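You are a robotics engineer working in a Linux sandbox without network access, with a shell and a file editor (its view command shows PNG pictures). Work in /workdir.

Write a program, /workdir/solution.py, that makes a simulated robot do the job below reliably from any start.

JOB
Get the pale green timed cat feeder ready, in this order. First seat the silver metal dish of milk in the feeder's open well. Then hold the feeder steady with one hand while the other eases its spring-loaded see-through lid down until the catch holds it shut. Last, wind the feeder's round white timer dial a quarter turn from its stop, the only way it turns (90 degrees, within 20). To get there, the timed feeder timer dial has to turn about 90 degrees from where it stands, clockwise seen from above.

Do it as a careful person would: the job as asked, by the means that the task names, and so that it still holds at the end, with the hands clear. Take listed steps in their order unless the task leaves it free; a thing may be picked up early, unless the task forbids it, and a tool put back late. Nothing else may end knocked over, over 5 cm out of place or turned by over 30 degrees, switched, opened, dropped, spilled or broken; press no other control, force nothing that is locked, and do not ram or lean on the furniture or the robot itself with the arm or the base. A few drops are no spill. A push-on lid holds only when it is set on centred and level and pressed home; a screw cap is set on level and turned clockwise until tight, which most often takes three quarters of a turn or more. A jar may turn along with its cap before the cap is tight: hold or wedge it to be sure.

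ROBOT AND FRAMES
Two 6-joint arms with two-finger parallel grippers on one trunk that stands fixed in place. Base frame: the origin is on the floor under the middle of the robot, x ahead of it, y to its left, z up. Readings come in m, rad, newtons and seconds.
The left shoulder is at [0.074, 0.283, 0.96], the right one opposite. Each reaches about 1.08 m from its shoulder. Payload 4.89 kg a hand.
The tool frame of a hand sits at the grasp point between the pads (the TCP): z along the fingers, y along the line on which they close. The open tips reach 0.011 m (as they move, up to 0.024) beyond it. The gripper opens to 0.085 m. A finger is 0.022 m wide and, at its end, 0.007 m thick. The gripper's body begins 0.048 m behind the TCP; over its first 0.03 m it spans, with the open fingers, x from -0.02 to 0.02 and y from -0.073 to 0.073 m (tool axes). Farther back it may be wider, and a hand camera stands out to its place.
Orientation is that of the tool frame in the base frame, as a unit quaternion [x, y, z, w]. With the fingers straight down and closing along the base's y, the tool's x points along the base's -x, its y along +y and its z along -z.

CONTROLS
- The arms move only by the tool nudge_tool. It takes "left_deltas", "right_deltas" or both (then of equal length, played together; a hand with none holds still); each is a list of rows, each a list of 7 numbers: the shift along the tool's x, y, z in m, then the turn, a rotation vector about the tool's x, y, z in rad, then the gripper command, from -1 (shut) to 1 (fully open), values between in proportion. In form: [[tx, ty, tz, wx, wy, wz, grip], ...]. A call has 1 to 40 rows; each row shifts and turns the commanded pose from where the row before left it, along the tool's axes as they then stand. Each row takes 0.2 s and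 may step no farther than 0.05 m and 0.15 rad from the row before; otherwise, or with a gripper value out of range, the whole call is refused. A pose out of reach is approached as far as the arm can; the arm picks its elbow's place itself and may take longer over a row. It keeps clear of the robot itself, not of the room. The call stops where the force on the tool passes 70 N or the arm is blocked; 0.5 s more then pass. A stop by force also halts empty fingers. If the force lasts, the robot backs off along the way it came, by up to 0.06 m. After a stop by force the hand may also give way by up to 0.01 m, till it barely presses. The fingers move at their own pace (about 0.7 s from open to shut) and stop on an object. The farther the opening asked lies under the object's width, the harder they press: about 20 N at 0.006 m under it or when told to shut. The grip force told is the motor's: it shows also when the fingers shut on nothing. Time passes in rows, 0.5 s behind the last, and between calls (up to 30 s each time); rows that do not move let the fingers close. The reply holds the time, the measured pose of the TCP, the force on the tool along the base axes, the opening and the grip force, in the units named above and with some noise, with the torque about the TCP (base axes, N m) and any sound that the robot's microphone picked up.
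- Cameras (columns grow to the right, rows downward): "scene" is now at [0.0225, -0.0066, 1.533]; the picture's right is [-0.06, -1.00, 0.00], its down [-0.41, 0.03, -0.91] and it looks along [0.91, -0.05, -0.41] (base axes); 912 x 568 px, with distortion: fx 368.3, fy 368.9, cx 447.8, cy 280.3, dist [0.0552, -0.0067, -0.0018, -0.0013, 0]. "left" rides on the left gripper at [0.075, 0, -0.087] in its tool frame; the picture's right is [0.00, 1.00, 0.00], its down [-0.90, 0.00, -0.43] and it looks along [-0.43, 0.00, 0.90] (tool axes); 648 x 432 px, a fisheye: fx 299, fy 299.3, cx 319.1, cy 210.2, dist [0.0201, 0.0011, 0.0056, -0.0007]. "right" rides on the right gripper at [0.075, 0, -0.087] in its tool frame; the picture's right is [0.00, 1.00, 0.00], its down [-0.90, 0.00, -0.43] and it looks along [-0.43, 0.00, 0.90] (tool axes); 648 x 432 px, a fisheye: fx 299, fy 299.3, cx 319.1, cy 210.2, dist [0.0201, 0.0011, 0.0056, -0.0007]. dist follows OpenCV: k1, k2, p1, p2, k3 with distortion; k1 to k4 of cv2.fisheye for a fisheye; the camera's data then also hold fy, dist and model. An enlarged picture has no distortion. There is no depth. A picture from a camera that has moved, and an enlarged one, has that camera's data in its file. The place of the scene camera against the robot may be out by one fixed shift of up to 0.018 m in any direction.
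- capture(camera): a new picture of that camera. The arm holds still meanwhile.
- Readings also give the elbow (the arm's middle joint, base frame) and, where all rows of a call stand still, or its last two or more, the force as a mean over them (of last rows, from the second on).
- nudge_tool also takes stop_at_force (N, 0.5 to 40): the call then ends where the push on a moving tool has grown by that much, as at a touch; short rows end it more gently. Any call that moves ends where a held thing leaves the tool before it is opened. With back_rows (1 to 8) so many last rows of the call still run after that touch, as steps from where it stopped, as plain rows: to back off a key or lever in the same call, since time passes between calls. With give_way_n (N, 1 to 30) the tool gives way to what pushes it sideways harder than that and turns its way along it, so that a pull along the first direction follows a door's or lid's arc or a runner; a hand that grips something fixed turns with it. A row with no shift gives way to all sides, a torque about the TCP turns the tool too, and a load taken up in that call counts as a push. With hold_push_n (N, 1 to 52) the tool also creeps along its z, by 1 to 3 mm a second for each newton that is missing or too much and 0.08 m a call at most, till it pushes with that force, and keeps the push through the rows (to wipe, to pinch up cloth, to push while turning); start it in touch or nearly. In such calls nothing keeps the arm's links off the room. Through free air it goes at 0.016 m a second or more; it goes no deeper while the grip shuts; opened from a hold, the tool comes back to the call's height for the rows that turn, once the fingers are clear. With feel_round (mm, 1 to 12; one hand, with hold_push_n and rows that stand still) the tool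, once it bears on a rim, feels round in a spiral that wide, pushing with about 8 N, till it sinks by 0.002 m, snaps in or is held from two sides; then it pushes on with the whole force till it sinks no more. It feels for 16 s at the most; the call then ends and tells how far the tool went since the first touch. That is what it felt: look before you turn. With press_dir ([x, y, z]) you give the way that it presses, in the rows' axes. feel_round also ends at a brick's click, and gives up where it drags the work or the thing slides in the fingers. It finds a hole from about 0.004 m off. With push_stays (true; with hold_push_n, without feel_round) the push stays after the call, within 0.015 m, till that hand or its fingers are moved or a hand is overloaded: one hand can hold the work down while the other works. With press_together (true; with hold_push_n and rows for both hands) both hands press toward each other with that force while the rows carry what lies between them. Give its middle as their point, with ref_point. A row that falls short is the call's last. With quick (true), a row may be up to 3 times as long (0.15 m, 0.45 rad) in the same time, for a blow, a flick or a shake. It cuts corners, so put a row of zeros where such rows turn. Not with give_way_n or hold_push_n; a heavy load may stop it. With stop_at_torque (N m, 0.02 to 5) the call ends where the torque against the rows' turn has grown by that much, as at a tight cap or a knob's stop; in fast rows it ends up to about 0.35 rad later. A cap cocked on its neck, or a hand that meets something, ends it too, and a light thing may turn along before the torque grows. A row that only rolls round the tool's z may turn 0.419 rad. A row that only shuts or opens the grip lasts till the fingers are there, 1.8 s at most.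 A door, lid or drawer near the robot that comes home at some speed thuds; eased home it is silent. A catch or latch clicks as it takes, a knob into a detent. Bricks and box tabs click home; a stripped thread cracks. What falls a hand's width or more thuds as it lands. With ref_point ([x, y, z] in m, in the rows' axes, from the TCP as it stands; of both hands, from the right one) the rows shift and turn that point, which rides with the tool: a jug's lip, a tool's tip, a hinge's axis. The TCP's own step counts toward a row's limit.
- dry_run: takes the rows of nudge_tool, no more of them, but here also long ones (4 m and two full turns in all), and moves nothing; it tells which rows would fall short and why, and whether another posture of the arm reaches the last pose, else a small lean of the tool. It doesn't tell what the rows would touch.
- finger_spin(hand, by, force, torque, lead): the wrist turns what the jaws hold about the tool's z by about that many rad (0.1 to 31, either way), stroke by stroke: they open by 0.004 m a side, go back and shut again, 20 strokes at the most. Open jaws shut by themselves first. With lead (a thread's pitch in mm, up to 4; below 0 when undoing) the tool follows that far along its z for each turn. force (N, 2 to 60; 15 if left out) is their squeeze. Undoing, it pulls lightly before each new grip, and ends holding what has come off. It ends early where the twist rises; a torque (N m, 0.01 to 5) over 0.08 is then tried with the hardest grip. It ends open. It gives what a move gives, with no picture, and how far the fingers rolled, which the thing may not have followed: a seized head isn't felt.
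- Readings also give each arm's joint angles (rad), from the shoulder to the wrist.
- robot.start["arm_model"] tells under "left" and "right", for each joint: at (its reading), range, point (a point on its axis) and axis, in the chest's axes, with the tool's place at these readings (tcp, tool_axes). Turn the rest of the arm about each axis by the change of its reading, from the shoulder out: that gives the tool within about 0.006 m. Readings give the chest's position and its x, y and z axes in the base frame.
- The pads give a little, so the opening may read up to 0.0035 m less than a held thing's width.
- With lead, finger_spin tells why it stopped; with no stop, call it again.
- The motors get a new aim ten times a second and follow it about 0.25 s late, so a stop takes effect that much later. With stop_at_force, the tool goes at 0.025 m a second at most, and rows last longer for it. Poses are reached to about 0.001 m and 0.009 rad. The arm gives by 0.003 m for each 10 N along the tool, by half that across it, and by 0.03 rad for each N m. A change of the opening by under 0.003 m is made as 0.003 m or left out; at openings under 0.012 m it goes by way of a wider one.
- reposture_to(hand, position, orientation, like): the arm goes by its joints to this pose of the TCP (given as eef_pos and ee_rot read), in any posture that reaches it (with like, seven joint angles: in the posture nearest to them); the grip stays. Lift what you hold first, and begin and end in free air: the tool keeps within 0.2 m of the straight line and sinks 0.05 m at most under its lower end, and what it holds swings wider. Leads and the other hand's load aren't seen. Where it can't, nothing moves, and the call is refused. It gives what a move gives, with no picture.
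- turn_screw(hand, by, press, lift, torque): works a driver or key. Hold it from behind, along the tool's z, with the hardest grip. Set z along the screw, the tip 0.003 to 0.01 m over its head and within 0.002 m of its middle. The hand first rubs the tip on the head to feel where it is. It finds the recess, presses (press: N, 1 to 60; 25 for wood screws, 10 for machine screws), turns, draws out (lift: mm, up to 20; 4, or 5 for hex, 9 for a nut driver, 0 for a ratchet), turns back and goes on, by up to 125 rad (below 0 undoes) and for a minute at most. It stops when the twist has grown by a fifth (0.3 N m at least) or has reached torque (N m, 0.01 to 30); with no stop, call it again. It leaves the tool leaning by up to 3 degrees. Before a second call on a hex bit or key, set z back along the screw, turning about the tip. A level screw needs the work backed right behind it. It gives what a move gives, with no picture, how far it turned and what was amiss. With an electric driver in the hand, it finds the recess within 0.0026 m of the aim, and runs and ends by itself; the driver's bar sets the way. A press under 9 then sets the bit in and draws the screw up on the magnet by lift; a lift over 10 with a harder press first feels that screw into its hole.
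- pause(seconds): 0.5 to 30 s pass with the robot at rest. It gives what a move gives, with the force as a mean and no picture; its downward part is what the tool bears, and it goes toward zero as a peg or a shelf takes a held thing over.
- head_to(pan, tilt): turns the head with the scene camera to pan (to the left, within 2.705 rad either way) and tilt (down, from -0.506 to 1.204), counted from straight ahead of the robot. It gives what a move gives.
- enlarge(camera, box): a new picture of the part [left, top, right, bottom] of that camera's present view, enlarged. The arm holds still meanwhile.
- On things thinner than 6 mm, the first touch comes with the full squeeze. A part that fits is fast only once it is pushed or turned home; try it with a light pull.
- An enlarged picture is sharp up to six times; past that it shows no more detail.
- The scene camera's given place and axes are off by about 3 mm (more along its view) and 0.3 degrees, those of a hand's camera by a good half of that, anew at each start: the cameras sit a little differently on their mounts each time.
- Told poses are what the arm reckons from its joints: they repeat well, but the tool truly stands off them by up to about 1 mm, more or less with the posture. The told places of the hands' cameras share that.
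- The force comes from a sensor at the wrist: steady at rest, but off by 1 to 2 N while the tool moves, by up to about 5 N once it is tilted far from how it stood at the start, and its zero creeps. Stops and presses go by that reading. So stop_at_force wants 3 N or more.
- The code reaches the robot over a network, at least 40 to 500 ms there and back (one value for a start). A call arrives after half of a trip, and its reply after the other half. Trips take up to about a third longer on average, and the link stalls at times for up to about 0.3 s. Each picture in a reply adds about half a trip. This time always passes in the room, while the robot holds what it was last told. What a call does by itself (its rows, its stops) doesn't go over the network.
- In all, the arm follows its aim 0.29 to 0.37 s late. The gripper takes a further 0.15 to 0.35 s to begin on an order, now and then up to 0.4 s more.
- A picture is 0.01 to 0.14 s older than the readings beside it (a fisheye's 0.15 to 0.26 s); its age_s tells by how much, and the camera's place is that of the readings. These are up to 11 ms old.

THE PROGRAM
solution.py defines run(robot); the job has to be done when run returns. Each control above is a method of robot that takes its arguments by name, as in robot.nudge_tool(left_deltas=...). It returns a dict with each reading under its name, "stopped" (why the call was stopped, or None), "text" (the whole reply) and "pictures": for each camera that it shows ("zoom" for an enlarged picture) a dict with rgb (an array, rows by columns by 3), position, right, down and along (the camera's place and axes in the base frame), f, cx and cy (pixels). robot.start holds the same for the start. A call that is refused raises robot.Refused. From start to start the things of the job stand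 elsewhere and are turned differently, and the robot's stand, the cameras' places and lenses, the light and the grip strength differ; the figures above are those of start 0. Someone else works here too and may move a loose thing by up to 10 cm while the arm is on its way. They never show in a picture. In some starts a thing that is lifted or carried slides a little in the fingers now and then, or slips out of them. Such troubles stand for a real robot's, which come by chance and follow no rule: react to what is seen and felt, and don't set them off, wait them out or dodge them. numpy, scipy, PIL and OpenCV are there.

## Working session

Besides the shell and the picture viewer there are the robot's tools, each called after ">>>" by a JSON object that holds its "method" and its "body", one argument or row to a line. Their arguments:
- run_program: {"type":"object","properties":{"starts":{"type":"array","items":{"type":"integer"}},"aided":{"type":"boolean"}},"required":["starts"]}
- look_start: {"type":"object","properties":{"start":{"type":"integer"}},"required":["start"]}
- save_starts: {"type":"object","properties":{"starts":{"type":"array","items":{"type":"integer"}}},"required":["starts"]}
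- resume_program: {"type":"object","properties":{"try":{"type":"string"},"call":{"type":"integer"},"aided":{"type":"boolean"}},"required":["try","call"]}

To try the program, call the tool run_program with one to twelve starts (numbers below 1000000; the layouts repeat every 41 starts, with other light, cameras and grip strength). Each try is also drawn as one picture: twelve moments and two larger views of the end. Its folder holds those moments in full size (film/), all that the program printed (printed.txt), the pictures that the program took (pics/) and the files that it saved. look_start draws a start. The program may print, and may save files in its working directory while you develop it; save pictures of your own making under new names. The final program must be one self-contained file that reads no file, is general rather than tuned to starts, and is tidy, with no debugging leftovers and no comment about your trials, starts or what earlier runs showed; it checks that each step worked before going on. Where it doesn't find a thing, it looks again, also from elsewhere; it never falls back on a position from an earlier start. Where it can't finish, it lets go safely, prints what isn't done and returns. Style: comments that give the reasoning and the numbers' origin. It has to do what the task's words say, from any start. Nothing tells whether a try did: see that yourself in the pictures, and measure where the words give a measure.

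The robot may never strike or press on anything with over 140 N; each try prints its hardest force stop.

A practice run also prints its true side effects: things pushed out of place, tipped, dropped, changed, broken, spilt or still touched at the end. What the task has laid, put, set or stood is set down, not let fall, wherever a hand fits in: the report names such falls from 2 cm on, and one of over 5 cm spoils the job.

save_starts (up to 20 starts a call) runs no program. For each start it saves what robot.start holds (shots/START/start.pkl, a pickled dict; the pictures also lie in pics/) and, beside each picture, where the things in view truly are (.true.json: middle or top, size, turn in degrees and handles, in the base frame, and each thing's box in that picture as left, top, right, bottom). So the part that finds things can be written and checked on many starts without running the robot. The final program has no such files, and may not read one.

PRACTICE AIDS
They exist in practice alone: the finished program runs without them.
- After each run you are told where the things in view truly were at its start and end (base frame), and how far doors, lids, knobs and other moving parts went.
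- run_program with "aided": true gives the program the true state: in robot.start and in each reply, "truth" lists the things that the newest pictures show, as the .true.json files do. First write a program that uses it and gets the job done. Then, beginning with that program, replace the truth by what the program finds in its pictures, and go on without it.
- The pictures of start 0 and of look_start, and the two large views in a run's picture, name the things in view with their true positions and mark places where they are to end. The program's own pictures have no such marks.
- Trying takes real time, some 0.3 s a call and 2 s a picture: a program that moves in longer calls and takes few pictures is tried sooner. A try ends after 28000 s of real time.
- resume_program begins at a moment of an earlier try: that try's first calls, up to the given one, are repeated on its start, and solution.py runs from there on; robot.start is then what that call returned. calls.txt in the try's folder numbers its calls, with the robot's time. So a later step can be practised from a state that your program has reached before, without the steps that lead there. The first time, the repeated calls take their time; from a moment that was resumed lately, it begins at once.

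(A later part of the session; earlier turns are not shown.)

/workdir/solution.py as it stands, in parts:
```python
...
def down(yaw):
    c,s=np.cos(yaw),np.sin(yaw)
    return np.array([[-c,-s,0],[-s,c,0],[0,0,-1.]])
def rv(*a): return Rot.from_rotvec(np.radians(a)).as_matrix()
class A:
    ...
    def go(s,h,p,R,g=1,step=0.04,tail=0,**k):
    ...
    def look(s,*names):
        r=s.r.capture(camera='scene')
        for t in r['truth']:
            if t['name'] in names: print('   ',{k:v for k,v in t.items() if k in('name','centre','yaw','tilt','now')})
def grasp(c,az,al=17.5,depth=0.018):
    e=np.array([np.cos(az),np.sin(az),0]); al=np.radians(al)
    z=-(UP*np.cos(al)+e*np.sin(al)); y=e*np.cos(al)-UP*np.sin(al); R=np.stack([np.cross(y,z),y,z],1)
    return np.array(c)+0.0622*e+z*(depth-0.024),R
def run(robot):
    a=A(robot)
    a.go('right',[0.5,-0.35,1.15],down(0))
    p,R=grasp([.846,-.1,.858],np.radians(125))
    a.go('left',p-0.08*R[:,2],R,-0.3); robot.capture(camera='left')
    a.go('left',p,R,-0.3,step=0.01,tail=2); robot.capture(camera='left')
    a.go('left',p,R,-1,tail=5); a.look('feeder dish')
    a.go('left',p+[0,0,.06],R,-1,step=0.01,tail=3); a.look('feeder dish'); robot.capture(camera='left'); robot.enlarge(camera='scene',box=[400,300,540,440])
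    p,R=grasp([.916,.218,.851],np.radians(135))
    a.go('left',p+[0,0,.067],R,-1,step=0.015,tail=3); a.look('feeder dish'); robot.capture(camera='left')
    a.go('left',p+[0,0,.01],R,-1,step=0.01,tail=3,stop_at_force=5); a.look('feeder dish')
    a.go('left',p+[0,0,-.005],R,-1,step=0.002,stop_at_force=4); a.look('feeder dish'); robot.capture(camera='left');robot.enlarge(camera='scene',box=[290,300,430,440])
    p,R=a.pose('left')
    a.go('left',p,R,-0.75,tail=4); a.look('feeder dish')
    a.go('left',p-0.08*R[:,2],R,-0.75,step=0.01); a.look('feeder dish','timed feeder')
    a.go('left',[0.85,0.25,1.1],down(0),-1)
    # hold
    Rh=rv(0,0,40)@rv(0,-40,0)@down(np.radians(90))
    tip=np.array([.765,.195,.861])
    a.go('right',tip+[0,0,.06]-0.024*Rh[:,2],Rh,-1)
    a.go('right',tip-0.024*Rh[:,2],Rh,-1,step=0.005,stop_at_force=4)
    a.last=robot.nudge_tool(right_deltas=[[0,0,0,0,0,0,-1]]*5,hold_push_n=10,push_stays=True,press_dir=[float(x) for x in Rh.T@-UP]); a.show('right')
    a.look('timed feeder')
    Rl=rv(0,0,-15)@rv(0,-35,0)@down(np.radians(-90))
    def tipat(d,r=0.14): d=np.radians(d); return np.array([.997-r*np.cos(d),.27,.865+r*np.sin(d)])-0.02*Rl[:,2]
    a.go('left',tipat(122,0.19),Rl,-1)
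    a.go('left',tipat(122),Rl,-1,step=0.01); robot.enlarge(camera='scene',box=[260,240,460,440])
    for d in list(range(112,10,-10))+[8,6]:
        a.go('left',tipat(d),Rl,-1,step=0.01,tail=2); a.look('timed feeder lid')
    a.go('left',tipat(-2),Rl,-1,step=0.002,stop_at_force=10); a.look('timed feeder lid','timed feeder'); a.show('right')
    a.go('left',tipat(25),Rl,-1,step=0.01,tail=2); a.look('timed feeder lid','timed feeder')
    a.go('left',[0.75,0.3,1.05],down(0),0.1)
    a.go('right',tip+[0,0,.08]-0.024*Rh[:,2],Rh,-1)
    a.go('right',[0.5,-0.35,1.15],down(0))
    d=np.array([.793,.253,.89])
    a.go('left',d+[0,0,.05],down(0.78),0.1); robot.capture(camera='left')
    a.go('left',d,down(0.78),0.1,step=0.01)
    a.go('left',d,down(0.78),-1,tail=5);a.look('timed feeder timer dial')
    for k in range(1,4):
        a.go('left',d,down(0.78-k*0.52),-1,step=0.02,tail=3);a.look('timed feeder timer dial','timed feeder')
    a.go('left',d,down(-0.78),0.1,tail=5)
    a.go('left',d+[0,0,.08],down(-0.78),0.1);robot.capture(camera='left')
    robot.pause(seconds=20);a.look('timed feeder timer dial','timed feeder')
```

```bash
cd /workdir; cut -c1-330 runs/006_start0/printed.txt | head -75; ls runs/006_start0/pics/*.png | grep -v scene
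```

```text
2.1 right None [0.4999, -0.35, 1.15] w 0.0852 0.0 F [-0.1, 0.2, 0.1] [-0.04, 0.03, 0.01] {}
6.6 left None [0.7952, -0.0267, 0.9408] w 0.0296 0.2 F [-0.5, -0.2, 0.5] [0.04, -0.09, 0.04] {}
10.6 left None [0.8092, -0.0482, 0.8632] w 0.0296 0.2 F [-0.2, -0.1, 0.7] [0.04, -0.03, 0.06] {}
12.7 left None [0.8092, -0.0482, 0.8632] w 0.0036 15.9 F [-0.2, 0.1, 0.9] [0.03, -0.02, 0.06] {}
    {'name': 'feeder dish', 'centre': [0.843, -0.1, 0.839], 'yaw': -93.0, 'tilt': 1}
15.0 left stopped in row 9 (left hand): the held thing left the tool; the commanded pose is now the measured one [0.81, -0.0464, 0.9241] w 0.0 16.8 F [-0.6, -0.2, -0.1] [0.03, -0.13, 0.04] {'stopped in row 9 (left hand)': 'the held thing left the tool; the commanded pose is now the measured one'}
    {'name': 'feeder dish', 'centre': [0.845, -0.097, 0.838], 'yaw': -91.0, 'tilt': 0}
21.3 left None [0.871, 0.2633, 0.9236] w 0.0 16.5 F [-0.6, -0.4, 0.2] [0.06, -0.12, 0.05] {}
    {'name': 'feeder dish', 'centre': [0.845, -0.097, 0.838], 'yaw': -91.0, 'tilt': 0}
25.3 left None [0.8702, 0.2632, 0.8666] w 0.0 16.5 F [-0.2, -0.4, 0.5] [0.06, -0.04, 0.05] {}
    {'name': 'feeder dish', 'centre': [0.845, -0.097, 0.838], 'yaw': -91.0, 'tilt': 0}
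27.8 left None [0.871, 0.2634, 0.852] w 0.0 16.2 F [-0.1, -0.5, 0.3] [0.07, -0.04, 0.05] {}
    {'name': 'feeder dish', 'centre': [0.845, -0.097, 0.838], 'yaw': -91.0, 'tilt': 0}
30.3 left None [0.8714, 0.2633, 0.8525] w 0.0104 0.1 F [1.0, -0.9, 2.0] [0.12, 0.01, 0.04] {}
    {'name': 'feeder dish', 'centre': [0.845, -0.097, 0.838], 'yaw': -91.0, 'tilt': 0}
32.9 left None [0.8531, 0.2814, 0.9276] w 0.0108 0.0 F [-0.6, -0.3, 0.2] [0.04, -0.12, 0.03] {}
    {'name': 'feeder dish', 'centre': [0.845, -0.097, 0.838], 'yaw': -91.0, 'tilt': 0}
    {'name': 'timed feeder', 'centre': [0.876, 0.218, 0.83], 'yaw': -90.0, 'tilt': 0}
35.2 left None [0.8499, 0.2492, 1.1003] w 0.0 16.2 F [0.4, -0.1, 0.3] [0.0, 0.06, 0.01] {}
39.7 right None [0.7517, 0.1862, 0.9399] w 0.0 15.1 F [-0.8, 0.5, 1.0] [-0.07, -0.05, -0.09] {}
43.2 right stopped in row 13 (right hand): the force on the tool changed by as much as was asked; the commanded pose now lies on the row's line, as far along as the tool got [0.7535, 0.185, 0.8823] w 0.0 14.7 F [-0.5, 0.9, 2.8] [-0.12, -0.03, -0.1] {'stopped in row 13 (right hand)': "the force on the tool changed by as much as w
45.0 right None [0.7534, 0.1849, 0.8822] w 0.0 15.0 F [-1.4, 0.2, 9.4] [-0.07, -0.07, -0.12] {}
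    {'name': 'timed feeder', 'centre': [0.876, 0.218, 0.83], 'yaw': -90.0, 'tilt': 0}
48.5 left None [1.0468, 0.2694, 1.0515] w 0.0 16.4 F [-1.9, -0.6, -0.7] [0.04, -0.33, 0.05] {'left hand out of reach, approached as far as the arm can': 'row 13 (row 13: joint 3 at its end (1 is at the shoulder); short by 0.008 m and 0.052 rad)'}
51.3 left None [1.0588, 0.2704, 1.0144] w 0.0 15.5 F [1.8, -4.1, 19.4] [0.12, 0.14, 0.27] {}
53.2 left None [1.0374, 0.2706, 1.0177] w 0.0 16.3 F [2.8, -9.3, 30.1] [0.09, 0.37, 0.31] {}
    {'name': 'timed feeder lid', 'centre': [1.007, 0.217, 0.944], 'now': 97.0}
55.1 left None [1.0147, 0.2728, 1.0189] w 0.0 15.8 F [-2.4, -10.1, 31.0] [0.24, 0.42, 0.33] {}
    {'name': 'timed feeder lid', 'centre': [0.995, 0.218, 0.945], 'now': 88.2}
57.1 left None [0.9901, 0.2733, 1.016] w 0.0 16.4 F [-6.2, -9.7, 23.7] [0.18, 0.17, 0.36] {}
    {'name': 'timed feeder lid', 'centre': [0.982, 0.218, 0.943], 'now': 79.1}
59.0 left None [0.9679, 0.2757, 1.01] w 0.0 15.8 F [-4.9, -4.9, 8.5] [0.17, -0.13, 0.24] {}
    {'name': 'timed feeder lid', 'centre': [0.971, 0.217, 0.94], 'now': 70.6}
61.0 left None [0.9444, 0.2753, 1.0095] w 0.0 15.9 F [-1.7, -0.5, -0.4] [0.04, -0.29, 0.07] {}
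    {'name': 'timed feeder lid', 'centre': [0.962, 0.217, 0.936], 'now': 63.6}
62.9 left None [0.9195, 0.2727, 1.0047] w 0.0 16.0 F [-1.8, -0.8, -0.2] [0.08, -0.26, 0.1] {}
    {'name': 'timed feeder lid', 'centre': [0.951, 0.217, 0.93], 'now': 55.1}
64.8 left None [0.9003, 0.2725, 0.9915] w 0.0 15.9 F [-1.8, -0.5, -0.1] [0.05, -0.28, 0.08] {'heard': 'click'}
    {'name': 'timed feeder lid', 'centre': [0.917, 0.217, 0.865], 'now': -0.0}
66.8 left None [0.882, 0.2732, 0.9751] w 0.0 16.1 F [-1.7, -0.7, -0.2] [0.06, -0.27, 0.08] {}
    {'name': 'timed feeder lid', 'centre': [0.917, 0.217, 0.865], 'now': -0.0}
68.8 left None [0.8678, 0.2732, 0.9557] w 0.0 16.4 F [-1.7, -0.7, -0.4] [0.06, -0.28, 0.1] {}
    {'name': 'timed feeder lid', 'centre': [0.917, 0.217, 0.865], 'now': -0.0}
70.7 left None [0.8558, 0.2729, 0.9339] w 0.0 16.2 F [-1.6, -0.1, 0.3] [0.01, -0.2, 0.04] {}
    {'name': 'timed feeder lid', 'centre': [0.917, 0.217, 0.865], 'now': -0.0}
72.6 left None [0.8491, 0.2731, 0.9108] w 0.0 16.2 F [-1.8, -0.4, -0.2] [0.01, -0.27, 0.08] {}
    {'name': 'timed feeder lid', 'centre': [0.917, 0.217, 0.865], 'now': -0.0}
74.4 left None [0.8467, 0.2732, 0.901] w 0.0 16.1 F [-1.8, -0.3, -0.1] [0.03, -0.27, 0.09] {}
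    {'name': 'timed feeder lid', 'centre': [0.917, 0.217, 0.865], 'now': -0.0}
76.0 left None [0.8469, 0.2727, 0.8958] w 0.0 15.9 F [-1.7, -0.3, 0.1] [0.01, -0.24, 0.08] {}
    {'name': 'timed feeder lid', 'centre': [0.917, 0.217, 0.865], 'now': -0.0}
78.6 left stopped in row 9 (left hand): the force on the tool changed by as much as was asked; the commanded pose now lies on the row's line, as far along as the tool got [0.8461, 0.2727, 0.8891] w 0.0 16.2 F [-0.8, -0.6, 3.4] [0.07, -0.28, 0.11] {'stopped in row 9 (left hand)': "the force on the tool changed by as much as was a
    {'name': 'timed feeder', 'centre': [0.876, 0.218, 0.83], 'yaw': -90.0, 'tilt': 0}
    {'name': 'timed feeder lid', 'centre': [0.917, 0.217, 0.865], 'now': -0.0}
78.6 right stopped in row 9 (left hand): the force on the tool changed by as much as was asked; the commanded pose now lies on the row's line, as far along as the tool got [0.7532, 0.1848, 0.8821] w 0.0 14.3 F [-2.2, -0.3, 10.7] [-0.1, -0.16, -0.13] {'stopped in row 9 (left hand)': "the force on the tool changed by as much as wa
81.2 left None [0.8596, 0.2725, 0.9392] w 0.0 15.8 F [-1.9, -0.7, -0.9] [0.04, -0.36, 0.08] {}
    {'name': 'timed feeder', 'centre': [0.876, 0.218, 0.83], 'yaw': -90.0, 'tilt': 0}
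    {'name': 'timed feeder lid', 'centre': [0.917, 0.217, 0.865], 'now': -0.0}
85.2 left None [0.7503, 0.3002, 1.0501] w 0.0472 0.0 F [0.2, -0.4, -0.5] [0.07, 0.04, 0.01] {}
86.3 right None [0.7537, 0.1854, 0.9541] w 0.0 14.6 F [-1.2, 1.1, 0.7] [-0.13, -0.12, -0.17] {}
90.7 right None [0.5016, -0.3495, 1.152] w 0.0848 0.1 F [-0.5, -0.2, 0.1] [0.02, -0.07, 0.0] {}
92.6 left None [0.7926, 0.2529, 0.9404] w 0.0472 0.0 F [0.2, 0.4, 0.2] [-0.06, 0.03, 0.02] {}
94.8 left None [0.7937, 0.2531, 0.8899] w 0.0472 0.1 F [-0.2, -0.2, 0.1] [0.02, -0.05, 0.02] {}
97.3 left None [0.793, 0.2534, 0.8899] w 0.0276 19.8 F [0.4, -0.1, 0.0] [-0.06, -0.2, 0.01] {}
    {'name': 'timed feeder timer dial', 'centre': [0.793, 0.253, 0.872], 'now': -0.0}
100.5 left None [0.793, 0.2533, 0.8898] w 0.0276 20.0 F [0.9, -0.5, -0.2] [0.24, 0.09, 0.04] {}
    {'name': 'timed feeder', 'centre': [0.876, 0.218, 0.83], 'yaw': -90.0, 'tilt': 0}
    {'name': 'timed feeder timer dial', 'centre': [0.793, 0.253, 0.872], 'now': 29.6}
103.6 left None [0.7931, 0.2532, 0.8898] w 0.0276 19.4 F [-0.2, -0.6, 0.0] [0.29, -0.08, 0.02] {}
    {'name': 'timed feeder', 'centre': [0.876, 0.218, 0.83], 'yaw': -90.0, 'tilt': 0}
    {'name': 'timed feeder timer dial', 'centre': [0.793, 0.253, 0.872], 'now': 59.2}
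106.7 left None [0.7931, 0.2531, 0.8897] w 0.0276 20.0 F [0.0, -0.6, -0.1] [0.24, -0.09, 0.02] {}
    {'name': 'timed feeder', 'centre': [0.876, 0.218, 0.83], 'yaw': -90.0, 'tilt': 0}
    {'name': 'timed feeder timer dial', 'centre': [0.793, 0.253, 0.872], 'now': 88.9}
108.9 left None [0.7931, 0.2531, 0.8897] w 0.0468 0.1 F [0.2, 0.1, 0.0] [0.01, 0.01, 0.01] {}
runs/006_start0/pics/000_left.png
runs/006_start0/pics/000_right.png
runs/006_start0/pics/004_left.png
runs/006_start0/pics/006_left.png
runs/006_start0/pics/012_left.png
runs/006_start0/pics/013_zoom.png
runs/006_start0/pics/017_left.png
runs/006_start0/pics/022_left.png
runs/006_start0/pics/023_zoom.png
runs/006_start0/pics/038_zoom.png
runs/006_start0/pics/075_left.png
runs/006_start0/pics/087_left.png
```

View /workdir/runs/006_start0/film.png

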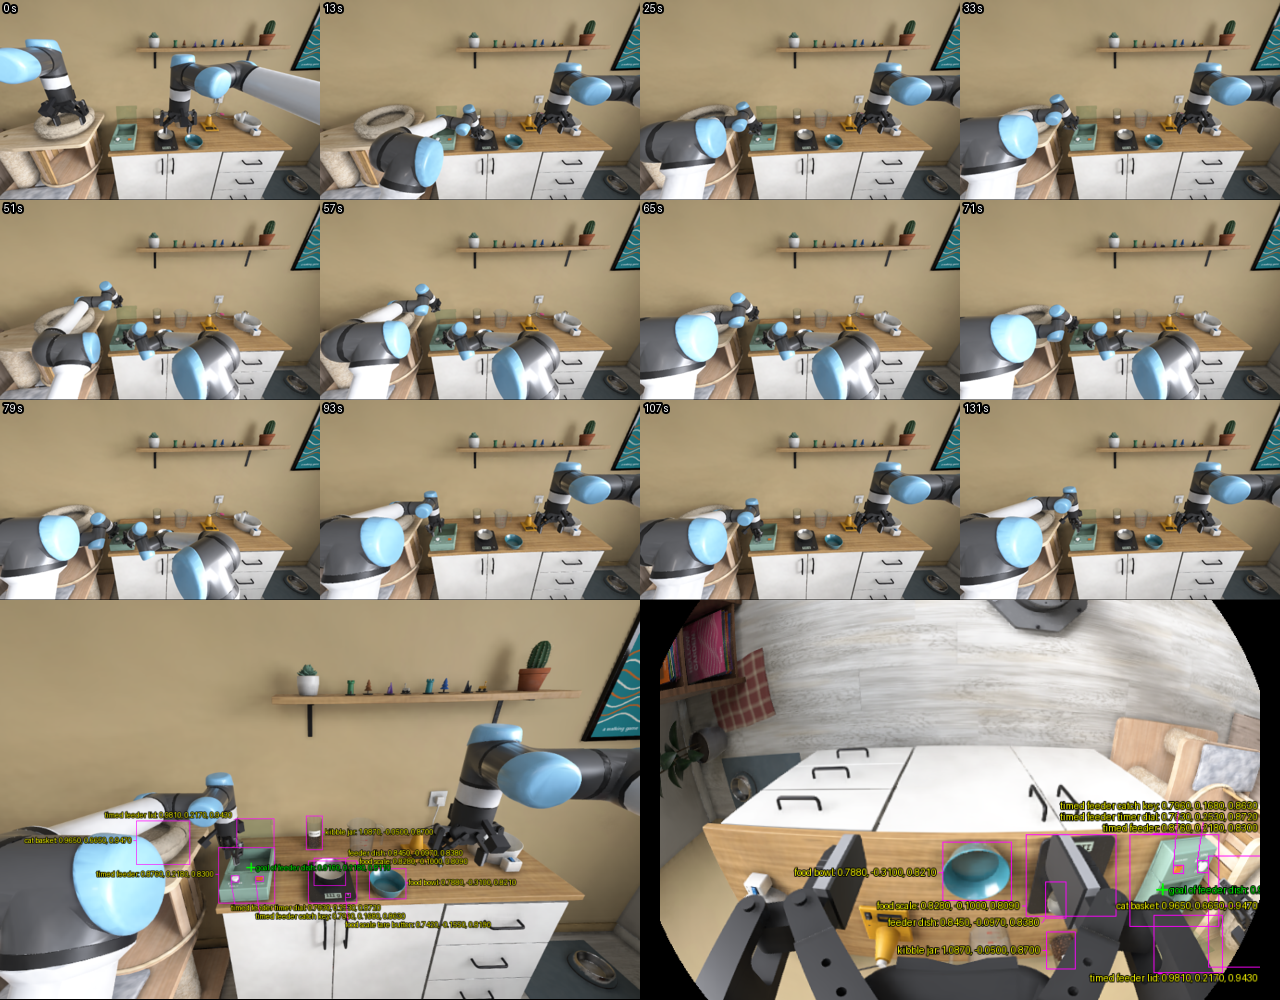

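```bash
cd /workdir; cat > mont.py <<'E'
import sys
from PIL import Image, ImageDraw
def mont(fs,out='/workdir/v.png',w=648,h=432,cols=3):
    im=Image.new('RGB',(w*min(cols,len(fs)),h*((len(fs)+cols-1)//cols)))
    for i,f in enumerate(fs):
        a=Image.open(f).convert('RGB'); k=min(w/a.width,h/a.height); a=a.resize((int(a.width*k),int(a.height*k)))
        ImageDraw.Draw(a).text((3,3),'/'.join(f.split('/')[-3:]),fill=(255,255,0)); im.paste(a,((i%cols)*w,(i//cols)*h))
    im.save(out)
if __name__=='__main__': mont(sys.argv[1:])
E
cd runs/006_start0/pics; python3 /workdir/mont.py 004_left.png 006_left.png 012_left.png 013_zoom.png 023_zoom.png 038_zoom.png
```

```text
(no output)
```

View /workdir/v.png

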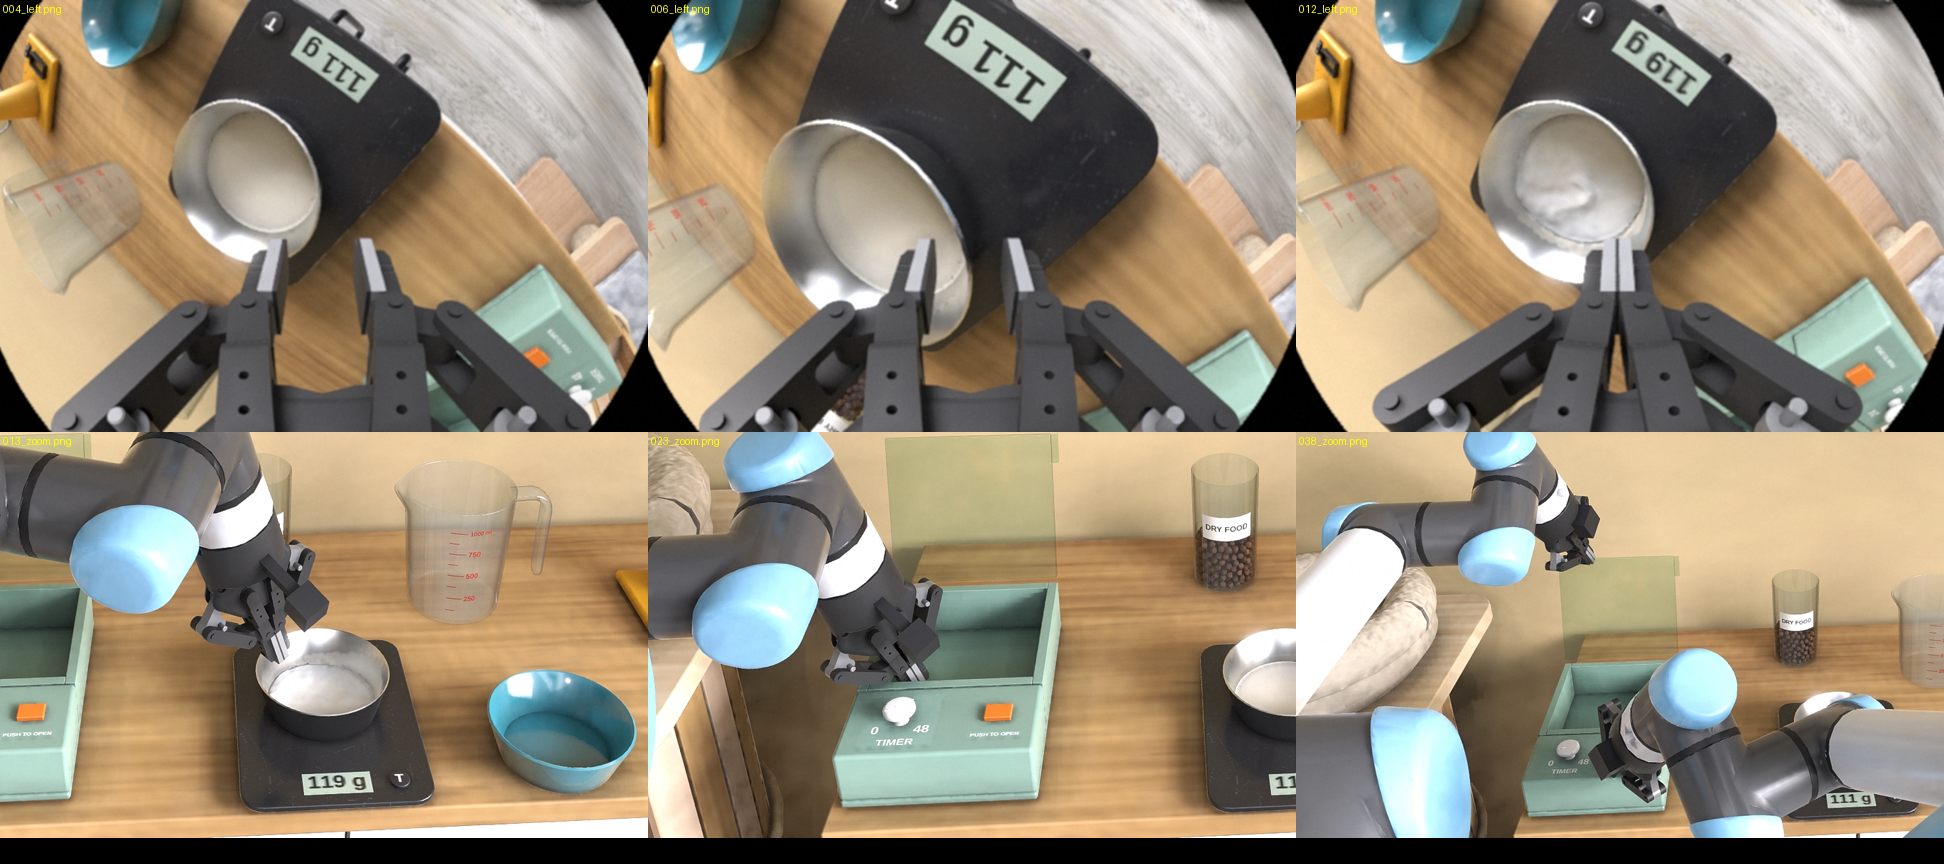

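```bash
cd /workdir; python3 - <<'E'
s=open('solution.py').read()
i=s.index('def run(')
open('lib0.py','w').write(s[:i])
open('solution.py','w').write(s[:i]+'''
def run(robot):
    a=A(robot)
    a.go('right',[0.5,-0.35,1.15],down(0))
    for dep in (0.018,0.026):
        c=[t for t in robot.capture(camera='scene')['truth'] if t['name']=='feeder dish'][0]['centre']
        p,R=grasp([c[0],c[1],.858],np.radians(125),depth=dep)
        a.go('left',p-0.06*R[:,2],R,-0.6)
        a.go('left',p,R,-0.6,step=0.01,tail=2)
        a.go('left',p,R,-1,tail=7); a.look('feeder dish')
        for h in (.004,.008,.012,.016,.016,.03,.03):
            a.go('left',p+[0,0,h],R,-1,step=0.004,tail=2); a.look('feeder dish')
        robot.capture(camera='left')
        a.go('left',p,R,-1,step=0.004,tail=2); a.look('feeder dish')
        a.go('left',p,R,-0.6,tail=4)
        a.go('left',p-0.06*R[:,2],R,-0.6)
    a.go('left',[0.7,0.15,1.1],down(0),-1)
    Rl=rv(0,0,-10)@rv(0,-38,0)@down(np.radians(10))
    def tipat(d,r=0.14): d=np.radians(d); return np.array([.997-r*np.cos(d),.27,.865+r*np.sin(d)])-0.02*Rl[:,2]
    a.go('left',tipat(105,0.2),Rl,-1)
    a.go('left',tipat(125,.16),Rl,-1,step=0.01)
    a.go('left',tipat(125),Rl,-1,step=0.01)
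    for d in [115,105,95,85,95,85,75,65,70,65,60,55,50,55,50,45,40,35,30,35,30,25,20,15,10,12]:
        a.go('left',tipat(d),Rl,-1,step=0.004,tail=1); print(d,end=''); a.look('timed feeder lid')
    a.go('left',tipat(-2),Rl,-1,step=0.002,stop_at_force=10); a.look('timed feeder lid','timed feeder')
    a.go('left',tipat(25),Rl,-1,step=0.01,tail=2); a.look('timed feeder lid','timed feeder')
    a.go('left',[0.75,0.3,1.05],down(0),0.1)
    d=np.array([.793,.253,.89])
    a.go('left',d+[0,0,.05],down(0.78),0.1)
    a.go('left',d,down(0.78),0.1,step=0.01)
    a.go('left',d,down(0.78),-1,tail=5)
    a.go('left',d,down(-0.95),-1,tail=1);a.look('timed feeder timer dial')
    a.go('left',d,down(-0.95),0.1,tail=1);a.look('timed feeder timer dial')
    a.go('left',d+[0,0,.08],down(-0.95),0.1);a.look('timed feeder timer dial')
    for k in range(14):
        print(robot.pause(seconds=2)['time_s'],end='');a.look('timed feeder timer dial','timed feeder lid')
''')
E
```

```text
(no output)
```

>>> {"method": "run_program", "body": {
  "starts": [0],
  "aided": true
}}

```text
start 0: the program ran to its end; ended at 176 s after 147 calls; force stops 0; side effects: none; picture: runs/007_start0/film.png
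truly, at the start (base frame, m): feeder dish middle [0.846, -0.1, 0.838], turned -90.0 degrees; timed feeder well top [0.916, 0.218, 0.811], turned -90.0 degrees; timed feeder middle [0.876, 0.218, 0.83], turned -90.0 degrees; timed feeder lid middle [1.018, 0.217, 0.942], turned to 105.0 degrees (shut 0.0, open 105.0); timed feeder timer dial middle [0.793, 0.253, 0.872], turned to 0.0 degrees (shut 0.0, open 240.0)
truly, at the end (base frame, m): feeder dish middle [0.843, -0.101, 0.838], turned -93.0 degrees; timed feeder well top [0.916, 0.218, 0.811], turned -90.0 degrees; timed feeder middle [0.876, 0.218, 0.83], turned -90.0 degrees; timed feeder lid middle [0.981, 0.217, 0.943], turned to 78.4 degrees (shut 0.0, open 105.0); timed feeder timer dial middle [0.793, 0.253, 0.872], turned to 7.1 degrees (shut 0.0, open 240.0); timed feeder catch key middle [0.796, 0.168, 0.863], slid to -0.0 (shut 0.0, open 0.002); food scale middle [0.828, -0.1, 0.809], turned -90.0 degrees; kibble jar middle [1.087, -0.05, 0.87], turned -90.0 degrees; food scale tare button middle [0.742, -0.155, 0.819], slid to -0.0 (shut 0.0, open 0.002); food bowl middle [0.788, -0.31, 0.821], turned -90.0 degrees; cat basket middle [0.965, 0.665, 0.947], turned -90.0 degrees
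truly, parts that move: timed feeder lid turns from 0 (shut) to 105 (open) degrees: 105 at the start, -0 to 105 on the way, 78.4 at the end; timed feeder timer dial turns from 0 (shut) to 240 (open) degrees: 0 at the start, 0 to 98.7 on the way, 7.1 at the end; food scale tare button slides from 0 (shut) to 2 (open) mm: -0 at the start, -0 to -0 on the way, -0 at the end; timed feeder catch key slides from 0 (shut) to 2 (open) mm: -0 at the start, -0 to -0 on the way, -0 at the end; left cat cabinet door turns from 0 (shut) to 105 (open) degrees: 0 at the start, 0 to 0 on the way, 0 at the end
 [0.4, 0.1, -0.6] [-0.02, 0.04, 0.01] {}
    {'name': 'timed feeder timer dial', 'centre': [0.793, 0.253, 0.872], 'now': 89.7}
139.6    {'name': 'timed feeder lid', 'centre': [0.917, 0.217, 0.865], 'now': -0.0}
    {'name': 'timed feeder timer dial', 'centre': [0.793, 0.253, 0.872], 'now': 78.4}
142.4    {'name': 'timed feeder lid', 'centre': [0.917, 0.217, 0.865], 'now': -0.0}
    {'name': 'timed feeder timer dial', 'centre': [0.793, 0.253, 0.872], 'now': 67.1}
145.2    {'name': 'timed feeder lid', 'centre': [0.917, 0.217, 0.865], 'now': -0.0}
    {'name': 'timed feeder timer dial', 'centre': [0.793, 0.253, 0.872], 'now': 55.8}
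148.0    {'name': 'timed feeder lid', 'centre': [0.917, 0.217, 0.865], 'now': -0.0}
    {'name': 'timed feeder timer dial', 'centre': [0.793, 0.253, 0.872], 'now': 44.6}
150.8    {'name': 'timed feeder lid', 'centre': [0.917, 0.217, 0.865], 'now': -0.0}
    {'name': 'timed feeder timer dial', 'centre': [0.793, 0.253, 0.872], 'now': 33.2}
153.7    {'name': 'timed feeder lid', 'centre': [0.917, 0.217, 0.865], 'now': -0.0}
    {'name': 'timed feeder timer dial', 'centre': [0.793, 0.253, 0.872], 'now': 21.9}
156.4    {'name': 'timed feeder lid', 'centre': [0.917, 0.217, 0.865], 'now': -0.0}
    {'name': 'timed feeder timer dial', 'centre': [0.793, 0.253, 0.872], 'now': 10.7}
159.3    {'name': 'timed feeder lid', 'centre': [0.981, 0.217, 0.943], 'now': 78.4}
    {'name': 'timed feeder timer dial', 'centre': [0.793, 0.253, 0.872], 'now': 7.1}
162.1    {'name': 'timed feeder lid', 'centre': [0.981, 0.217, 0.943], 'now': 78.4}
    {'name': 'timed feeder timer dial', 'centre': [0.793, 0.253, 0.872], 'now': 7.1}
164.9    {'name': 'timed feeder lid', 'centre': [0.981, 0.217, 0.943], 'now': 78.4}
    {'name': 'timed feeder timer dial', 'centre': [0.793, 0.253, 0.872], 'now': 7.1}
167.7    {'name': 'timed feeder lid', 'centre': [0.981, 0.217, 0.943], 'now': 78.4}
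    {'name': 'timed feeder timer dial', 'centre': [0.793, 0.253, 0.872], 'now': 7.1}
170.5    {'name': 'timed feeder lid', 'centre': [0.981, 0.217, 0.943], 'now': 78.4}
    {'name': 'timed feeder timer dial', 'centre': [0.793, 0.253, 0.872], 'now': 7.1}
173.3    {'name': 'timed feeder lid', 'centre': [0.981, 0.217, 0.943], 'now': 78.4}
    {'name': 'timed feeder timer dial', 'centre': [0.793, 0.253, 0.872], 'now': 7.1}
176.1    {'name': 'timed feeder lid', 'centre': [0.981, 0.217, 0.943], 'now': 78.4}
    {'name': 'timed feeder timer dial', 'centre': [0.793, 0.253, 0.872], 'now': 7.1}
```

```bash
cd /workdir; cut -c1-200 runs/007_start0/printed.txt | sed "s/'name': //; s/timed feeder //; s/'centre': //" | paste -sd' ' | sed 's/ \([0-9.]* \(left\|right\) \)/\n\1/g' | cut -c1-1800
```

```text
2.2 right None [0.5, -0.3501, 1.1502] w 0.0852 0.0 F [0.0, 0.1, 0.3] [-0.03, 0.04, 0.0] {}
6.1 left None [0.7989, -0.0328, 0.9208] w 0.0172 0.2 F [0.3, 0.0, 0.4] [0.01, 0.03, 0.03] {}
8.5 left None [0.8089, -0.0477, 0.8638] w 0.0172 0.0 F [-0.3, 0.0, 0.1] [0.0, -0.08, 0.05] {}
10.8 left None [0.81, -0.0475, 0.8636] w 0.004 16.6 F [-0.2, 0.1, -0.1] [0.06, -0.02, 0.03] {}     {'feeder dish', [0.844, -0.1, 0.839], 'yaw': -92.0, 'tilt': 1}
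12.5 left None [0.8088, -0.0474, 0.8674] w 0.004 17.2 F [-0.1, -0.6, -1.0] [0.13, -0.01, 0.04] {}     {'feeder dish', [0.843, -0.1, 0.843], 'yaw': -91.0, 'tilt': 1}
14.3 left None [0.81, -0.0477, 0.8723] w 0.004 16.3 F [-0.6, 0.1, -1.1] [0.04, -0.06, 0.03] {}     {'feeder dish', [0.844, -0.1, 0.848], 'yaw': -92.0, 'tilt': 1}
15.8 left None [0.8088, -0.0475, 0.875] w 0.004 16.9 F [-0.7, 0.1, -1.4] [0.04, -0.09, 0.04] {}     {'feeder dish', [0.843, -0.1, 0.851], 'yaw': -92.0, 'tilt': 1}
17.6 left None [0.8095, -0.0476, 0.8799] w 0.004 16.2 F [-0.2, 0.0, -1.3] [0.05, -0.03, 0.02] {}     {'feeder dish', [0.844, -0.1, 0.856], 'yaw': -92.0, 'tilt': 1}
19.1 left None [0.8096, -0.0478, 0.8796] w 0.004 17.0 F [-0.2, -0.1, -0.8] [0.07, -0.02, 0.02] {}     {'feeder dish', [0.844, -0.1, 0.855], 'yaw': -91.0, 'tilt': 1}
21.2 left None [0.8094, -0.0477, 0.8941] w 0.004 16.9 F [-0.4, -0.1, -1.2] [0.05, -0.06, 0.02] {}     {'feeder dish', [0.843, -0.1, 0.87], 'yaw': -92.0, 'tilt': 1}
22.8 left None [0.8094, -0.0476, 0.8938] w 0.004 16.6 F [-0.4, -0.2, -1.1] [0.08, -0.06, 0.04] {}     {'feeder dish', [0.843, -0.1, 0.87], 'yaw': -92.0, 'tilt': 1}
25.9 left None [0.8092, -0.0476, 0.8641] w 0.004 17.1 F [-0.3, 0.0, -0.4] [0.08, -0.03, 0.06] {}     {'feeder dish', [0.843, -0.1, 0.84], 'yaw': -92.0, 'tilt': 2}
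27.9 left None [0.8093, -0.0477, 0.863] w 0.0168 0.0 F [0.0, -0.3, 0.8] [0.05, -0.03, 0.05] {}
29.0 left None [0.7988, -0.0324, 0.9211] w 0.0168 0.0 F [0.0, -0.3, 0.3] [0.06, -0.03, 0.03] {}
30.2 left None [0.7976, -0.0347, 0.9138] w 0.0168 0.1 F [0.0, -0.1, 0.6] [0.04, -0.02, 0.04] {}
32.7 left None [0.808, -0.0496, 0.8562] w 0.0168 0.2 F [-0.2, -0.4, 0.5] [0.07, -0.05, 0.05] {}
35.0 left None [0.8078, -0.0496, 0.8561] w 0.0032 15.7 F [0.1, 0.0, 0.6] [0.08, 0.0, 0.03] {}     {'feeder dish', [0.841, -0.1, 0.84], 'yaw': -93.0, 'tilt': 1}
36.6 left None [0.8078, -0.0495, 0.8597] w 0.0032 15.7 F [0.0, 0.2, -0.8] [0.03, 0.02, 0.01] {}     {'feeder dish', [0.841, -0.1, 0.844], 'yaw': -93.0, 'tilt': 2}
38.5 left None [0.8075, -0.0495, 0.8642] w 0.0032 15.9 F [0.0, -0.3, -1.1] [0.11, 0.0, 0.02] {}     {'feeder dish', [0.841, -0.1, 0.848], 'yaw': -93.0, 'tilt': 2}
40.1 left None [0.8073, -0.0495, 0.8683] w 0.0032 15.2 F [-0.3, -0.2, -0.8] [0.09, -0.03, 0.03] {}     {'feeder dish', [0.841, -0.1, 0.852], 'yaw': -93.0, 'tilt': 2}
41.6 left None [0.8072, -0.0497, 0.8727] w 0.0032 15.7 F [-0.3, 0.1, 0.2] [0.02, -0.05, 0.01] {}     {'feeder dish', [0.844, -0.104, 0.839], 'yaw': -94.0, 'tilt': 0}
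43.2 left None [0.8081, -0.0498, 0.8726] w 0.0032 15.2 F [-1.1, 0.2, 3.2] [0.06, -0.07, 0.02] {}     {'feeder dish', [0.844, -0.104, 0.839], 'yaw': -94.0, 'tilt': 1}
45.4 left None [0.8078, -0.0492, 0.8852] w 0.0028 15.9 F [0.0, -0.3, -1.2] [0.09, -0.01, 0.02] {}     {'feeder dish', [0.844, -0.103, 0.852], 'yaw': -94.0, 'tilt': 1}
46.9 left None [0.8078, -0.0492, 0.8855] w 0.0028 15.7 F [0.1, -0.9, -0.9] [0.17, 0.01, 0.03] {}     {'feeder dish', [0.844, -0.103, 0.852], 'yaw': -94.0, 'tilt': 1}
50.1 left None [0.8084, -0.0496, 0.8681] w 0.0028 15.5 F [-2.0, 1.2, 17.7] [-0.06, -0.18, 0.07] {}     {'feeder dish', [0.844, -0.103, 0.842], 'yaw': -94.0, 'tilt': 4}
52.1 left None [0.8066, -0.0493, 0.845] w 0.0168 0.1 F [-0.5, -0.4, 0.6] [0.07, -0.09, 0.06] {}
53.2 left None [0.7972, -0.0347, 0.9126] w 0.0168 0.1 F [-0.5, -0.2, 0.4] [0.06, -0.11, 0.03] {}
55.6 left None [0.6999, 0.1507, 1.0998] w 0.0 16.8 F [0.0, 0.3, -0.2] [-0.05, -0.03, 0.01] {}
58.1 left None [1.0365, 0.271, 1.0736] w 0.0 16.4 F [-2.2, -1.4, -0.3] [0.11, -0.33, 0.14] {}
60.5 left None [1.0765, 0.2722, 1.0123] w 0.0 16.3 F [-2.5, -0.7, -0.5] [0.04, -0.38, 0.09] {}
62.0 left None [1.0652, 0.272, 0.9991] w 0.0 15.6 F [0.2, -1.1, 7.0] [0.21, 0.03, 0.05] {}
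64.3 left None [1.0446, 0.2714, 1.004] w 0.0 16.0 F [-1.9, -0.5, -0.5] [0.05, -0.31, 0.05] {} 115    {'lid', [1.004, 0.217, 0.944], 'now': 95.2}
66.9 left None [1.0212, 0.2728, 1.0161] w 0.0 16.1 F [-1.9, -0.6, -0.9] [0.04, -0.33, 0.06] {} 105    {'lid', [0.997, 0.217, 0.945], 'now': 89.8}
69.4 left None [0.9972, 0.2713, 1.0203] w 0.0 16.3 F [-1.6, -0.8, -1.0] [0.06, -0.31, 0.08] {} 95    {'lid', [0.988, 0.217, 0.944], 'now': 83.8}
72.0 left None [0.9727, 0.2727, 1.02] w 0.0 16.3 F [-2.0, -0.8, -0.2] [0.07, -0.28, 0.08] {} 85    {'lid', [0.977, 0.217, 0.942], 'now': 75.7}
74.5 left None [0.9969, 0.2714, 1.02] w 0.0 16.4 F [-2.2, -0.6, -0.5] [0.03, -0.34, 0.06] {} 95    {'lid', [0.977, 0.217, 0.942], 'now': 75.6}
77.0 left None [0.9733, 0.2728, 1.0205] w 0.0 16.5 F [-1.8, -0.4, -0.5] [0.02, -0.3, 0.05] {} 85    {'lid', [0.977, 0.217, 0.942], 'now': 75.6}
79.6 left None [0.9484, 0.2722, 1.0162] w 0.0 15.6 F [-1.7, -0.5, -1.1] [0.03, -0.32, 0.06] {} 75    {'lid', [0.966, 0.217, 0.938], 'now': 67.2}
82.1 left None [0.9258, 0.2718, 1.0075] w 0.0 15.7 F [-1.9, -0.3, -0.5] [0.01, -0.3, 0.07] {} 65    {'lid', [0.955, 0.217, 0.933], 'now': 58.6}
84.0 left None [0.9372, 0.2722, 1.0122] w 0.0 16.5 F [-2.2, -0.5, -0.8] [0.02, -0.37, 0.06] {} 70    {'lid', [0.955, 0.217, 0.933], 'now': 58.6}
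86.0 left None [0.9256, 0.2718, 1.0077] w 0.0 16.7 F [-1.7, -0.8, -0.3] [0.07, -0.26, 0.1] {} 65    {'lid', [0.955, 0.217, 0.933], 'now': 58.6}
87.9 left None [0.9151, 0.2723, 1.0022] w 0.0 16.3 F [-2.0, -0.7, -0.2] [0.06, -0.29, 0.1] {} 60    {'lid', [0.951, 0.217, 0.93], 'now': 54.3}
89.9 left None [0.9047, 0.2719, 0.9954] w 0.0 16.1 F [-2.1, -0.7, -0.3] [0.05, -0.31, 0.09] {} 55    {'lid', [0.926, 0.217, 0.9], 'now': 26.2}
91.9 left None [0.8944, 0.2726, 0.9877] w 0.0 16.5 F [-1.8, -0.2, 0.0] [0.0, -0.24, 0.04] {'heard': 'click'} 50    {'lid', [0.917, 0.217, 0.865], 'now': -0.0}
93.8 left None [0.9046, 0.2719, 0.9954] w 0.0 16.2 F [-2.2, -0.6, -0.9] [0.02, -0.38, 0.08] {} 55    {'lid', [0.917, 0.217, 0.865], 'now': -0.0}
95.8 left None [0.8951, 0.2726, 0.9881] w 0.0 15.7 F [-2.2, -0.4, -0.5] [0.04, -0.35, 0.08] {} 50    {'lid', [0.917, 0.217, 0.865], 'now': -0.0}
97.7 left None [0.8859, 0.2721, 0.9798] w 0.0 16.2 F [-1.9, -1.0, -0.5] [0.1, -0.32, 0.13] {} 45    {'lid', [0.917, 0.217, 0.865], 'now': -0.0}
99.7 left None [0.8778, 0.2726, 0.9711] w 0.0 15.6 F [-2.1, -1.2, -0.6] [0.11, -0.32, 0.13] {} 40    {'lid', [0.917, 0.217, 0.865], 'now': -0.0}
101.6 left None [0.87, 0.2724, 0.9609] w 0.0 15.8 F [-1.7, -0.9, -0.5] [0.09, -0.29, 0.11] {} 35    {'lid', [0.917, 0.217, 0.865], 'now': -0.0}
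103.3 left None [0.8633, 0.2718, 0.9511] w 0.0 16.0 F [-2.0, -0.4, -0.6] [0.02, -0.33, 0.07] {} 30    {'lid', [0.917, 0.217, 0.865], 'now': -0.0}
105.3 left None [0.8704, 0.2714, 0.9605] w 0.0 16.0 F [-2.6, -0.4, -0.6] [0.01, -0.39, 0.06] {} 35    {'lid', [0.917, 0.217, 0.865], 'now': -0.0}
107.0 left None [0.8635, 0.2727, 0.951] w 0.0 15.7 F [-2.1, -0.6, -0.4] [0.04, -0.32, 0.09] {} 30    {'lid', [0.917, 0.217, 0.865], 'now': -0.0}
109.0 left None [0.8585, 0.2724, 0.94] w 0.0 16.3 F [-2.1, -0.3, -0.4] [0.01, -0.33, 0.05] {} 25    {'lid', [0.917, 0.217, 0.865], 'now': -0.0}
110.9 left None [0.8529, 0.2714, 0.9281] w 0.0 15.9 F [-1.9, -0.5, -0.3] [0.04, -0.31, 0.08] {} 20    {'lid', [0.917, 0.217, 0.865], 'now': -0.0}
112.6 left None [0.8504, 0.2726, 0.917] w 0.0 16.1 F [-2.0, -0.7, -0.8] [0.04, -0.34, 0.1] {} 15    {'lid', [0.917, 0.217, 0.865], 'now': -0.0}
114.7 left None [0.8465, 0.2724, 0.9053] w 0.0 16.4 F [-2.0, -0.4, 0.2] [0.03, -0.26, 0.07] {} 10    {'lid', [0.917, 0.217, 0.865], 'now': -0.0}
116.3 left None [0.8474, 0.2723, 0.9104] w 0.0 15.8 F [-1.9, -0.6, -0.5] [0.03, -0.31, 0.08] {} 12    {'lid', [0.917, 0.217, 0.865], 'now': -0.0}
120.0 left stopped in row 14 (left hand): the force on the tool changed by as much as was asked; the commanded pose now lies on the row's line, as far along as the tool got [0.8463, 0.2722, 0.8928] w      {'timed feeder', [0.876, 0.218, 0.83], 'yaw': -90.0, 'tilt': 0}     {'lid', [0.917, 0.217, 0.865], 'now': -0.0}
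122.3 left None [0.858, 0.2722, 0.9401] w 0.0 16.1 F [-2.1, -0.7, -1.0] [0.04, -0.37, 0.09] {}     {'timed feeder', [0.876, 0.218, 0.83], 'yaw': -90.0, 'tilt': 0}     {'lid', [0.917, 0.217, 0.865], 'now': -0.0}
124.2 left None [0.7494, 0.2995, 1.049] w 0.0472 0.0 F [-0.1, 0.1, 0.2] [-0.01, -0.02, 0.01] {}
126.2 left None [0.7927, 0.2532, 0.9404] w 0.0472 0.1 F [-0.1, -0.3, -0.3] [0.04, -0.05, 0.02] {}
128.2 left None [0.7929, 0.2534, 0.8898] w 0.0472 0.1 F [0.3, -0.1, 0.4] [0.0, 0.03, 0.02] {}
130.1 left None [0.793, 0.2534, 0.89] w 0.0276 20.0 F [1.2, -0.1, 0.5] [-0.02, -0.08, 0.02] {}
133.8 left None [0.7929, 0.2531, 0.8899] w 0.0276 19.8 F [-0.6, 0.2, 0.6] [0.15, -0.24, 0.06] {}     {'timer dial', [0.793, 0.253, 0.872], 'now': 98.7}
135.2 left None [0.7929, 0.2531, 0.8899] w 0.0468 0.1 F [0.2, 0.0, 0.2] [0.02, 0.03, 0.03] {}     {'timer dial', [0.793, 0.253, 0.872], 'now': 95.9}
136.8 left None [0.7927, 0.2524, 0.9701] w 0.0468 0.1 F [0.4, 0.1, -0.6] [-0.02, 0.04, 0.01] {}     {'timer dial', [0.793, 0.253, 0.872], 'now': 89.7} 139.6    {'lid', [0.917, 0.217, 0.865], 'now': -0.0}     {'timer dial', [0.793, 0.253, 0.872], 'now': 78.4} 142.4    {'lid', [0.917, 0.217, 0.865], 'now': -0.0}     {'timer dial', [0.793, 0.253, 0.872], 'now': 67.1} 145.2    {'lid', [0.917, 0.217, 0.865], 'now': -0.0}     {'timer dial', [0.793, 0.253, 0.872], 'now': 55.8} 148.0    {'lid', [0.917, 0.217, 0.865], 'now': -0.0}     {'timer dial', [0.793, 0.253, 0.872], 'now': 44.6} 150.8    {'lid', [0.917, 0.217, 0.865], 'now': -0.0}     {'timer dial', [0.793, 0.253, 0.872], 'now': 33.2} 153.7    {'lid', [0.917, 0.217, 0.865], 'now': -0.0}     {'timer dial', [0.793, 0.253, 0.872], 'now': 21.9} 156.4    {'lid', [0.917, 0.217, 0.865], 'now': -0.0}     {'timer dial', [0.793, 0.253, 0.872], 'now': 10.7}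 159.3    {'lid', [0.981, 0.217, 0.943], 'now': 78.4}     {'timer dial', [0.793, 0.253, 0.872], 'now': 7.1} 162.1    {'lid', [0.981, 0.217, 0.943], 'now': 78.4}     {'timer dial', [0.793, 0.253, 0.872], 'now': 7.1} 164.9    {'lid', [0.981, 0.217, 0.943], 'now': 78.4}     {'timer dial', [0.793, 0.253, 0.872], 'now': 7.1} 167.7    {'lid', [0.981, 0.217, 0.943], 'now': 78.4}     {'timer dial', [0.793, 0.253, 0.872], 'now': 7.1} 170.5    {'lid', [0.981, 0.217, 0.943], 'now': 78.4}     {'timer dial', [0.793, 0.253, 0.872], 'now': 7.1} 173.3    {'lid', [0.981, 0.217, 0.943], 'now': 78.4}     {'timer dial', [0.793, 0.253, 0.872], 'now': 7.1} 176.1    {'lid', [0.981, 0.217, 0.943], 'now': 78.4}     {'timer dial', [0.793, 0.253, 0.872], 'now': 7.1}
```

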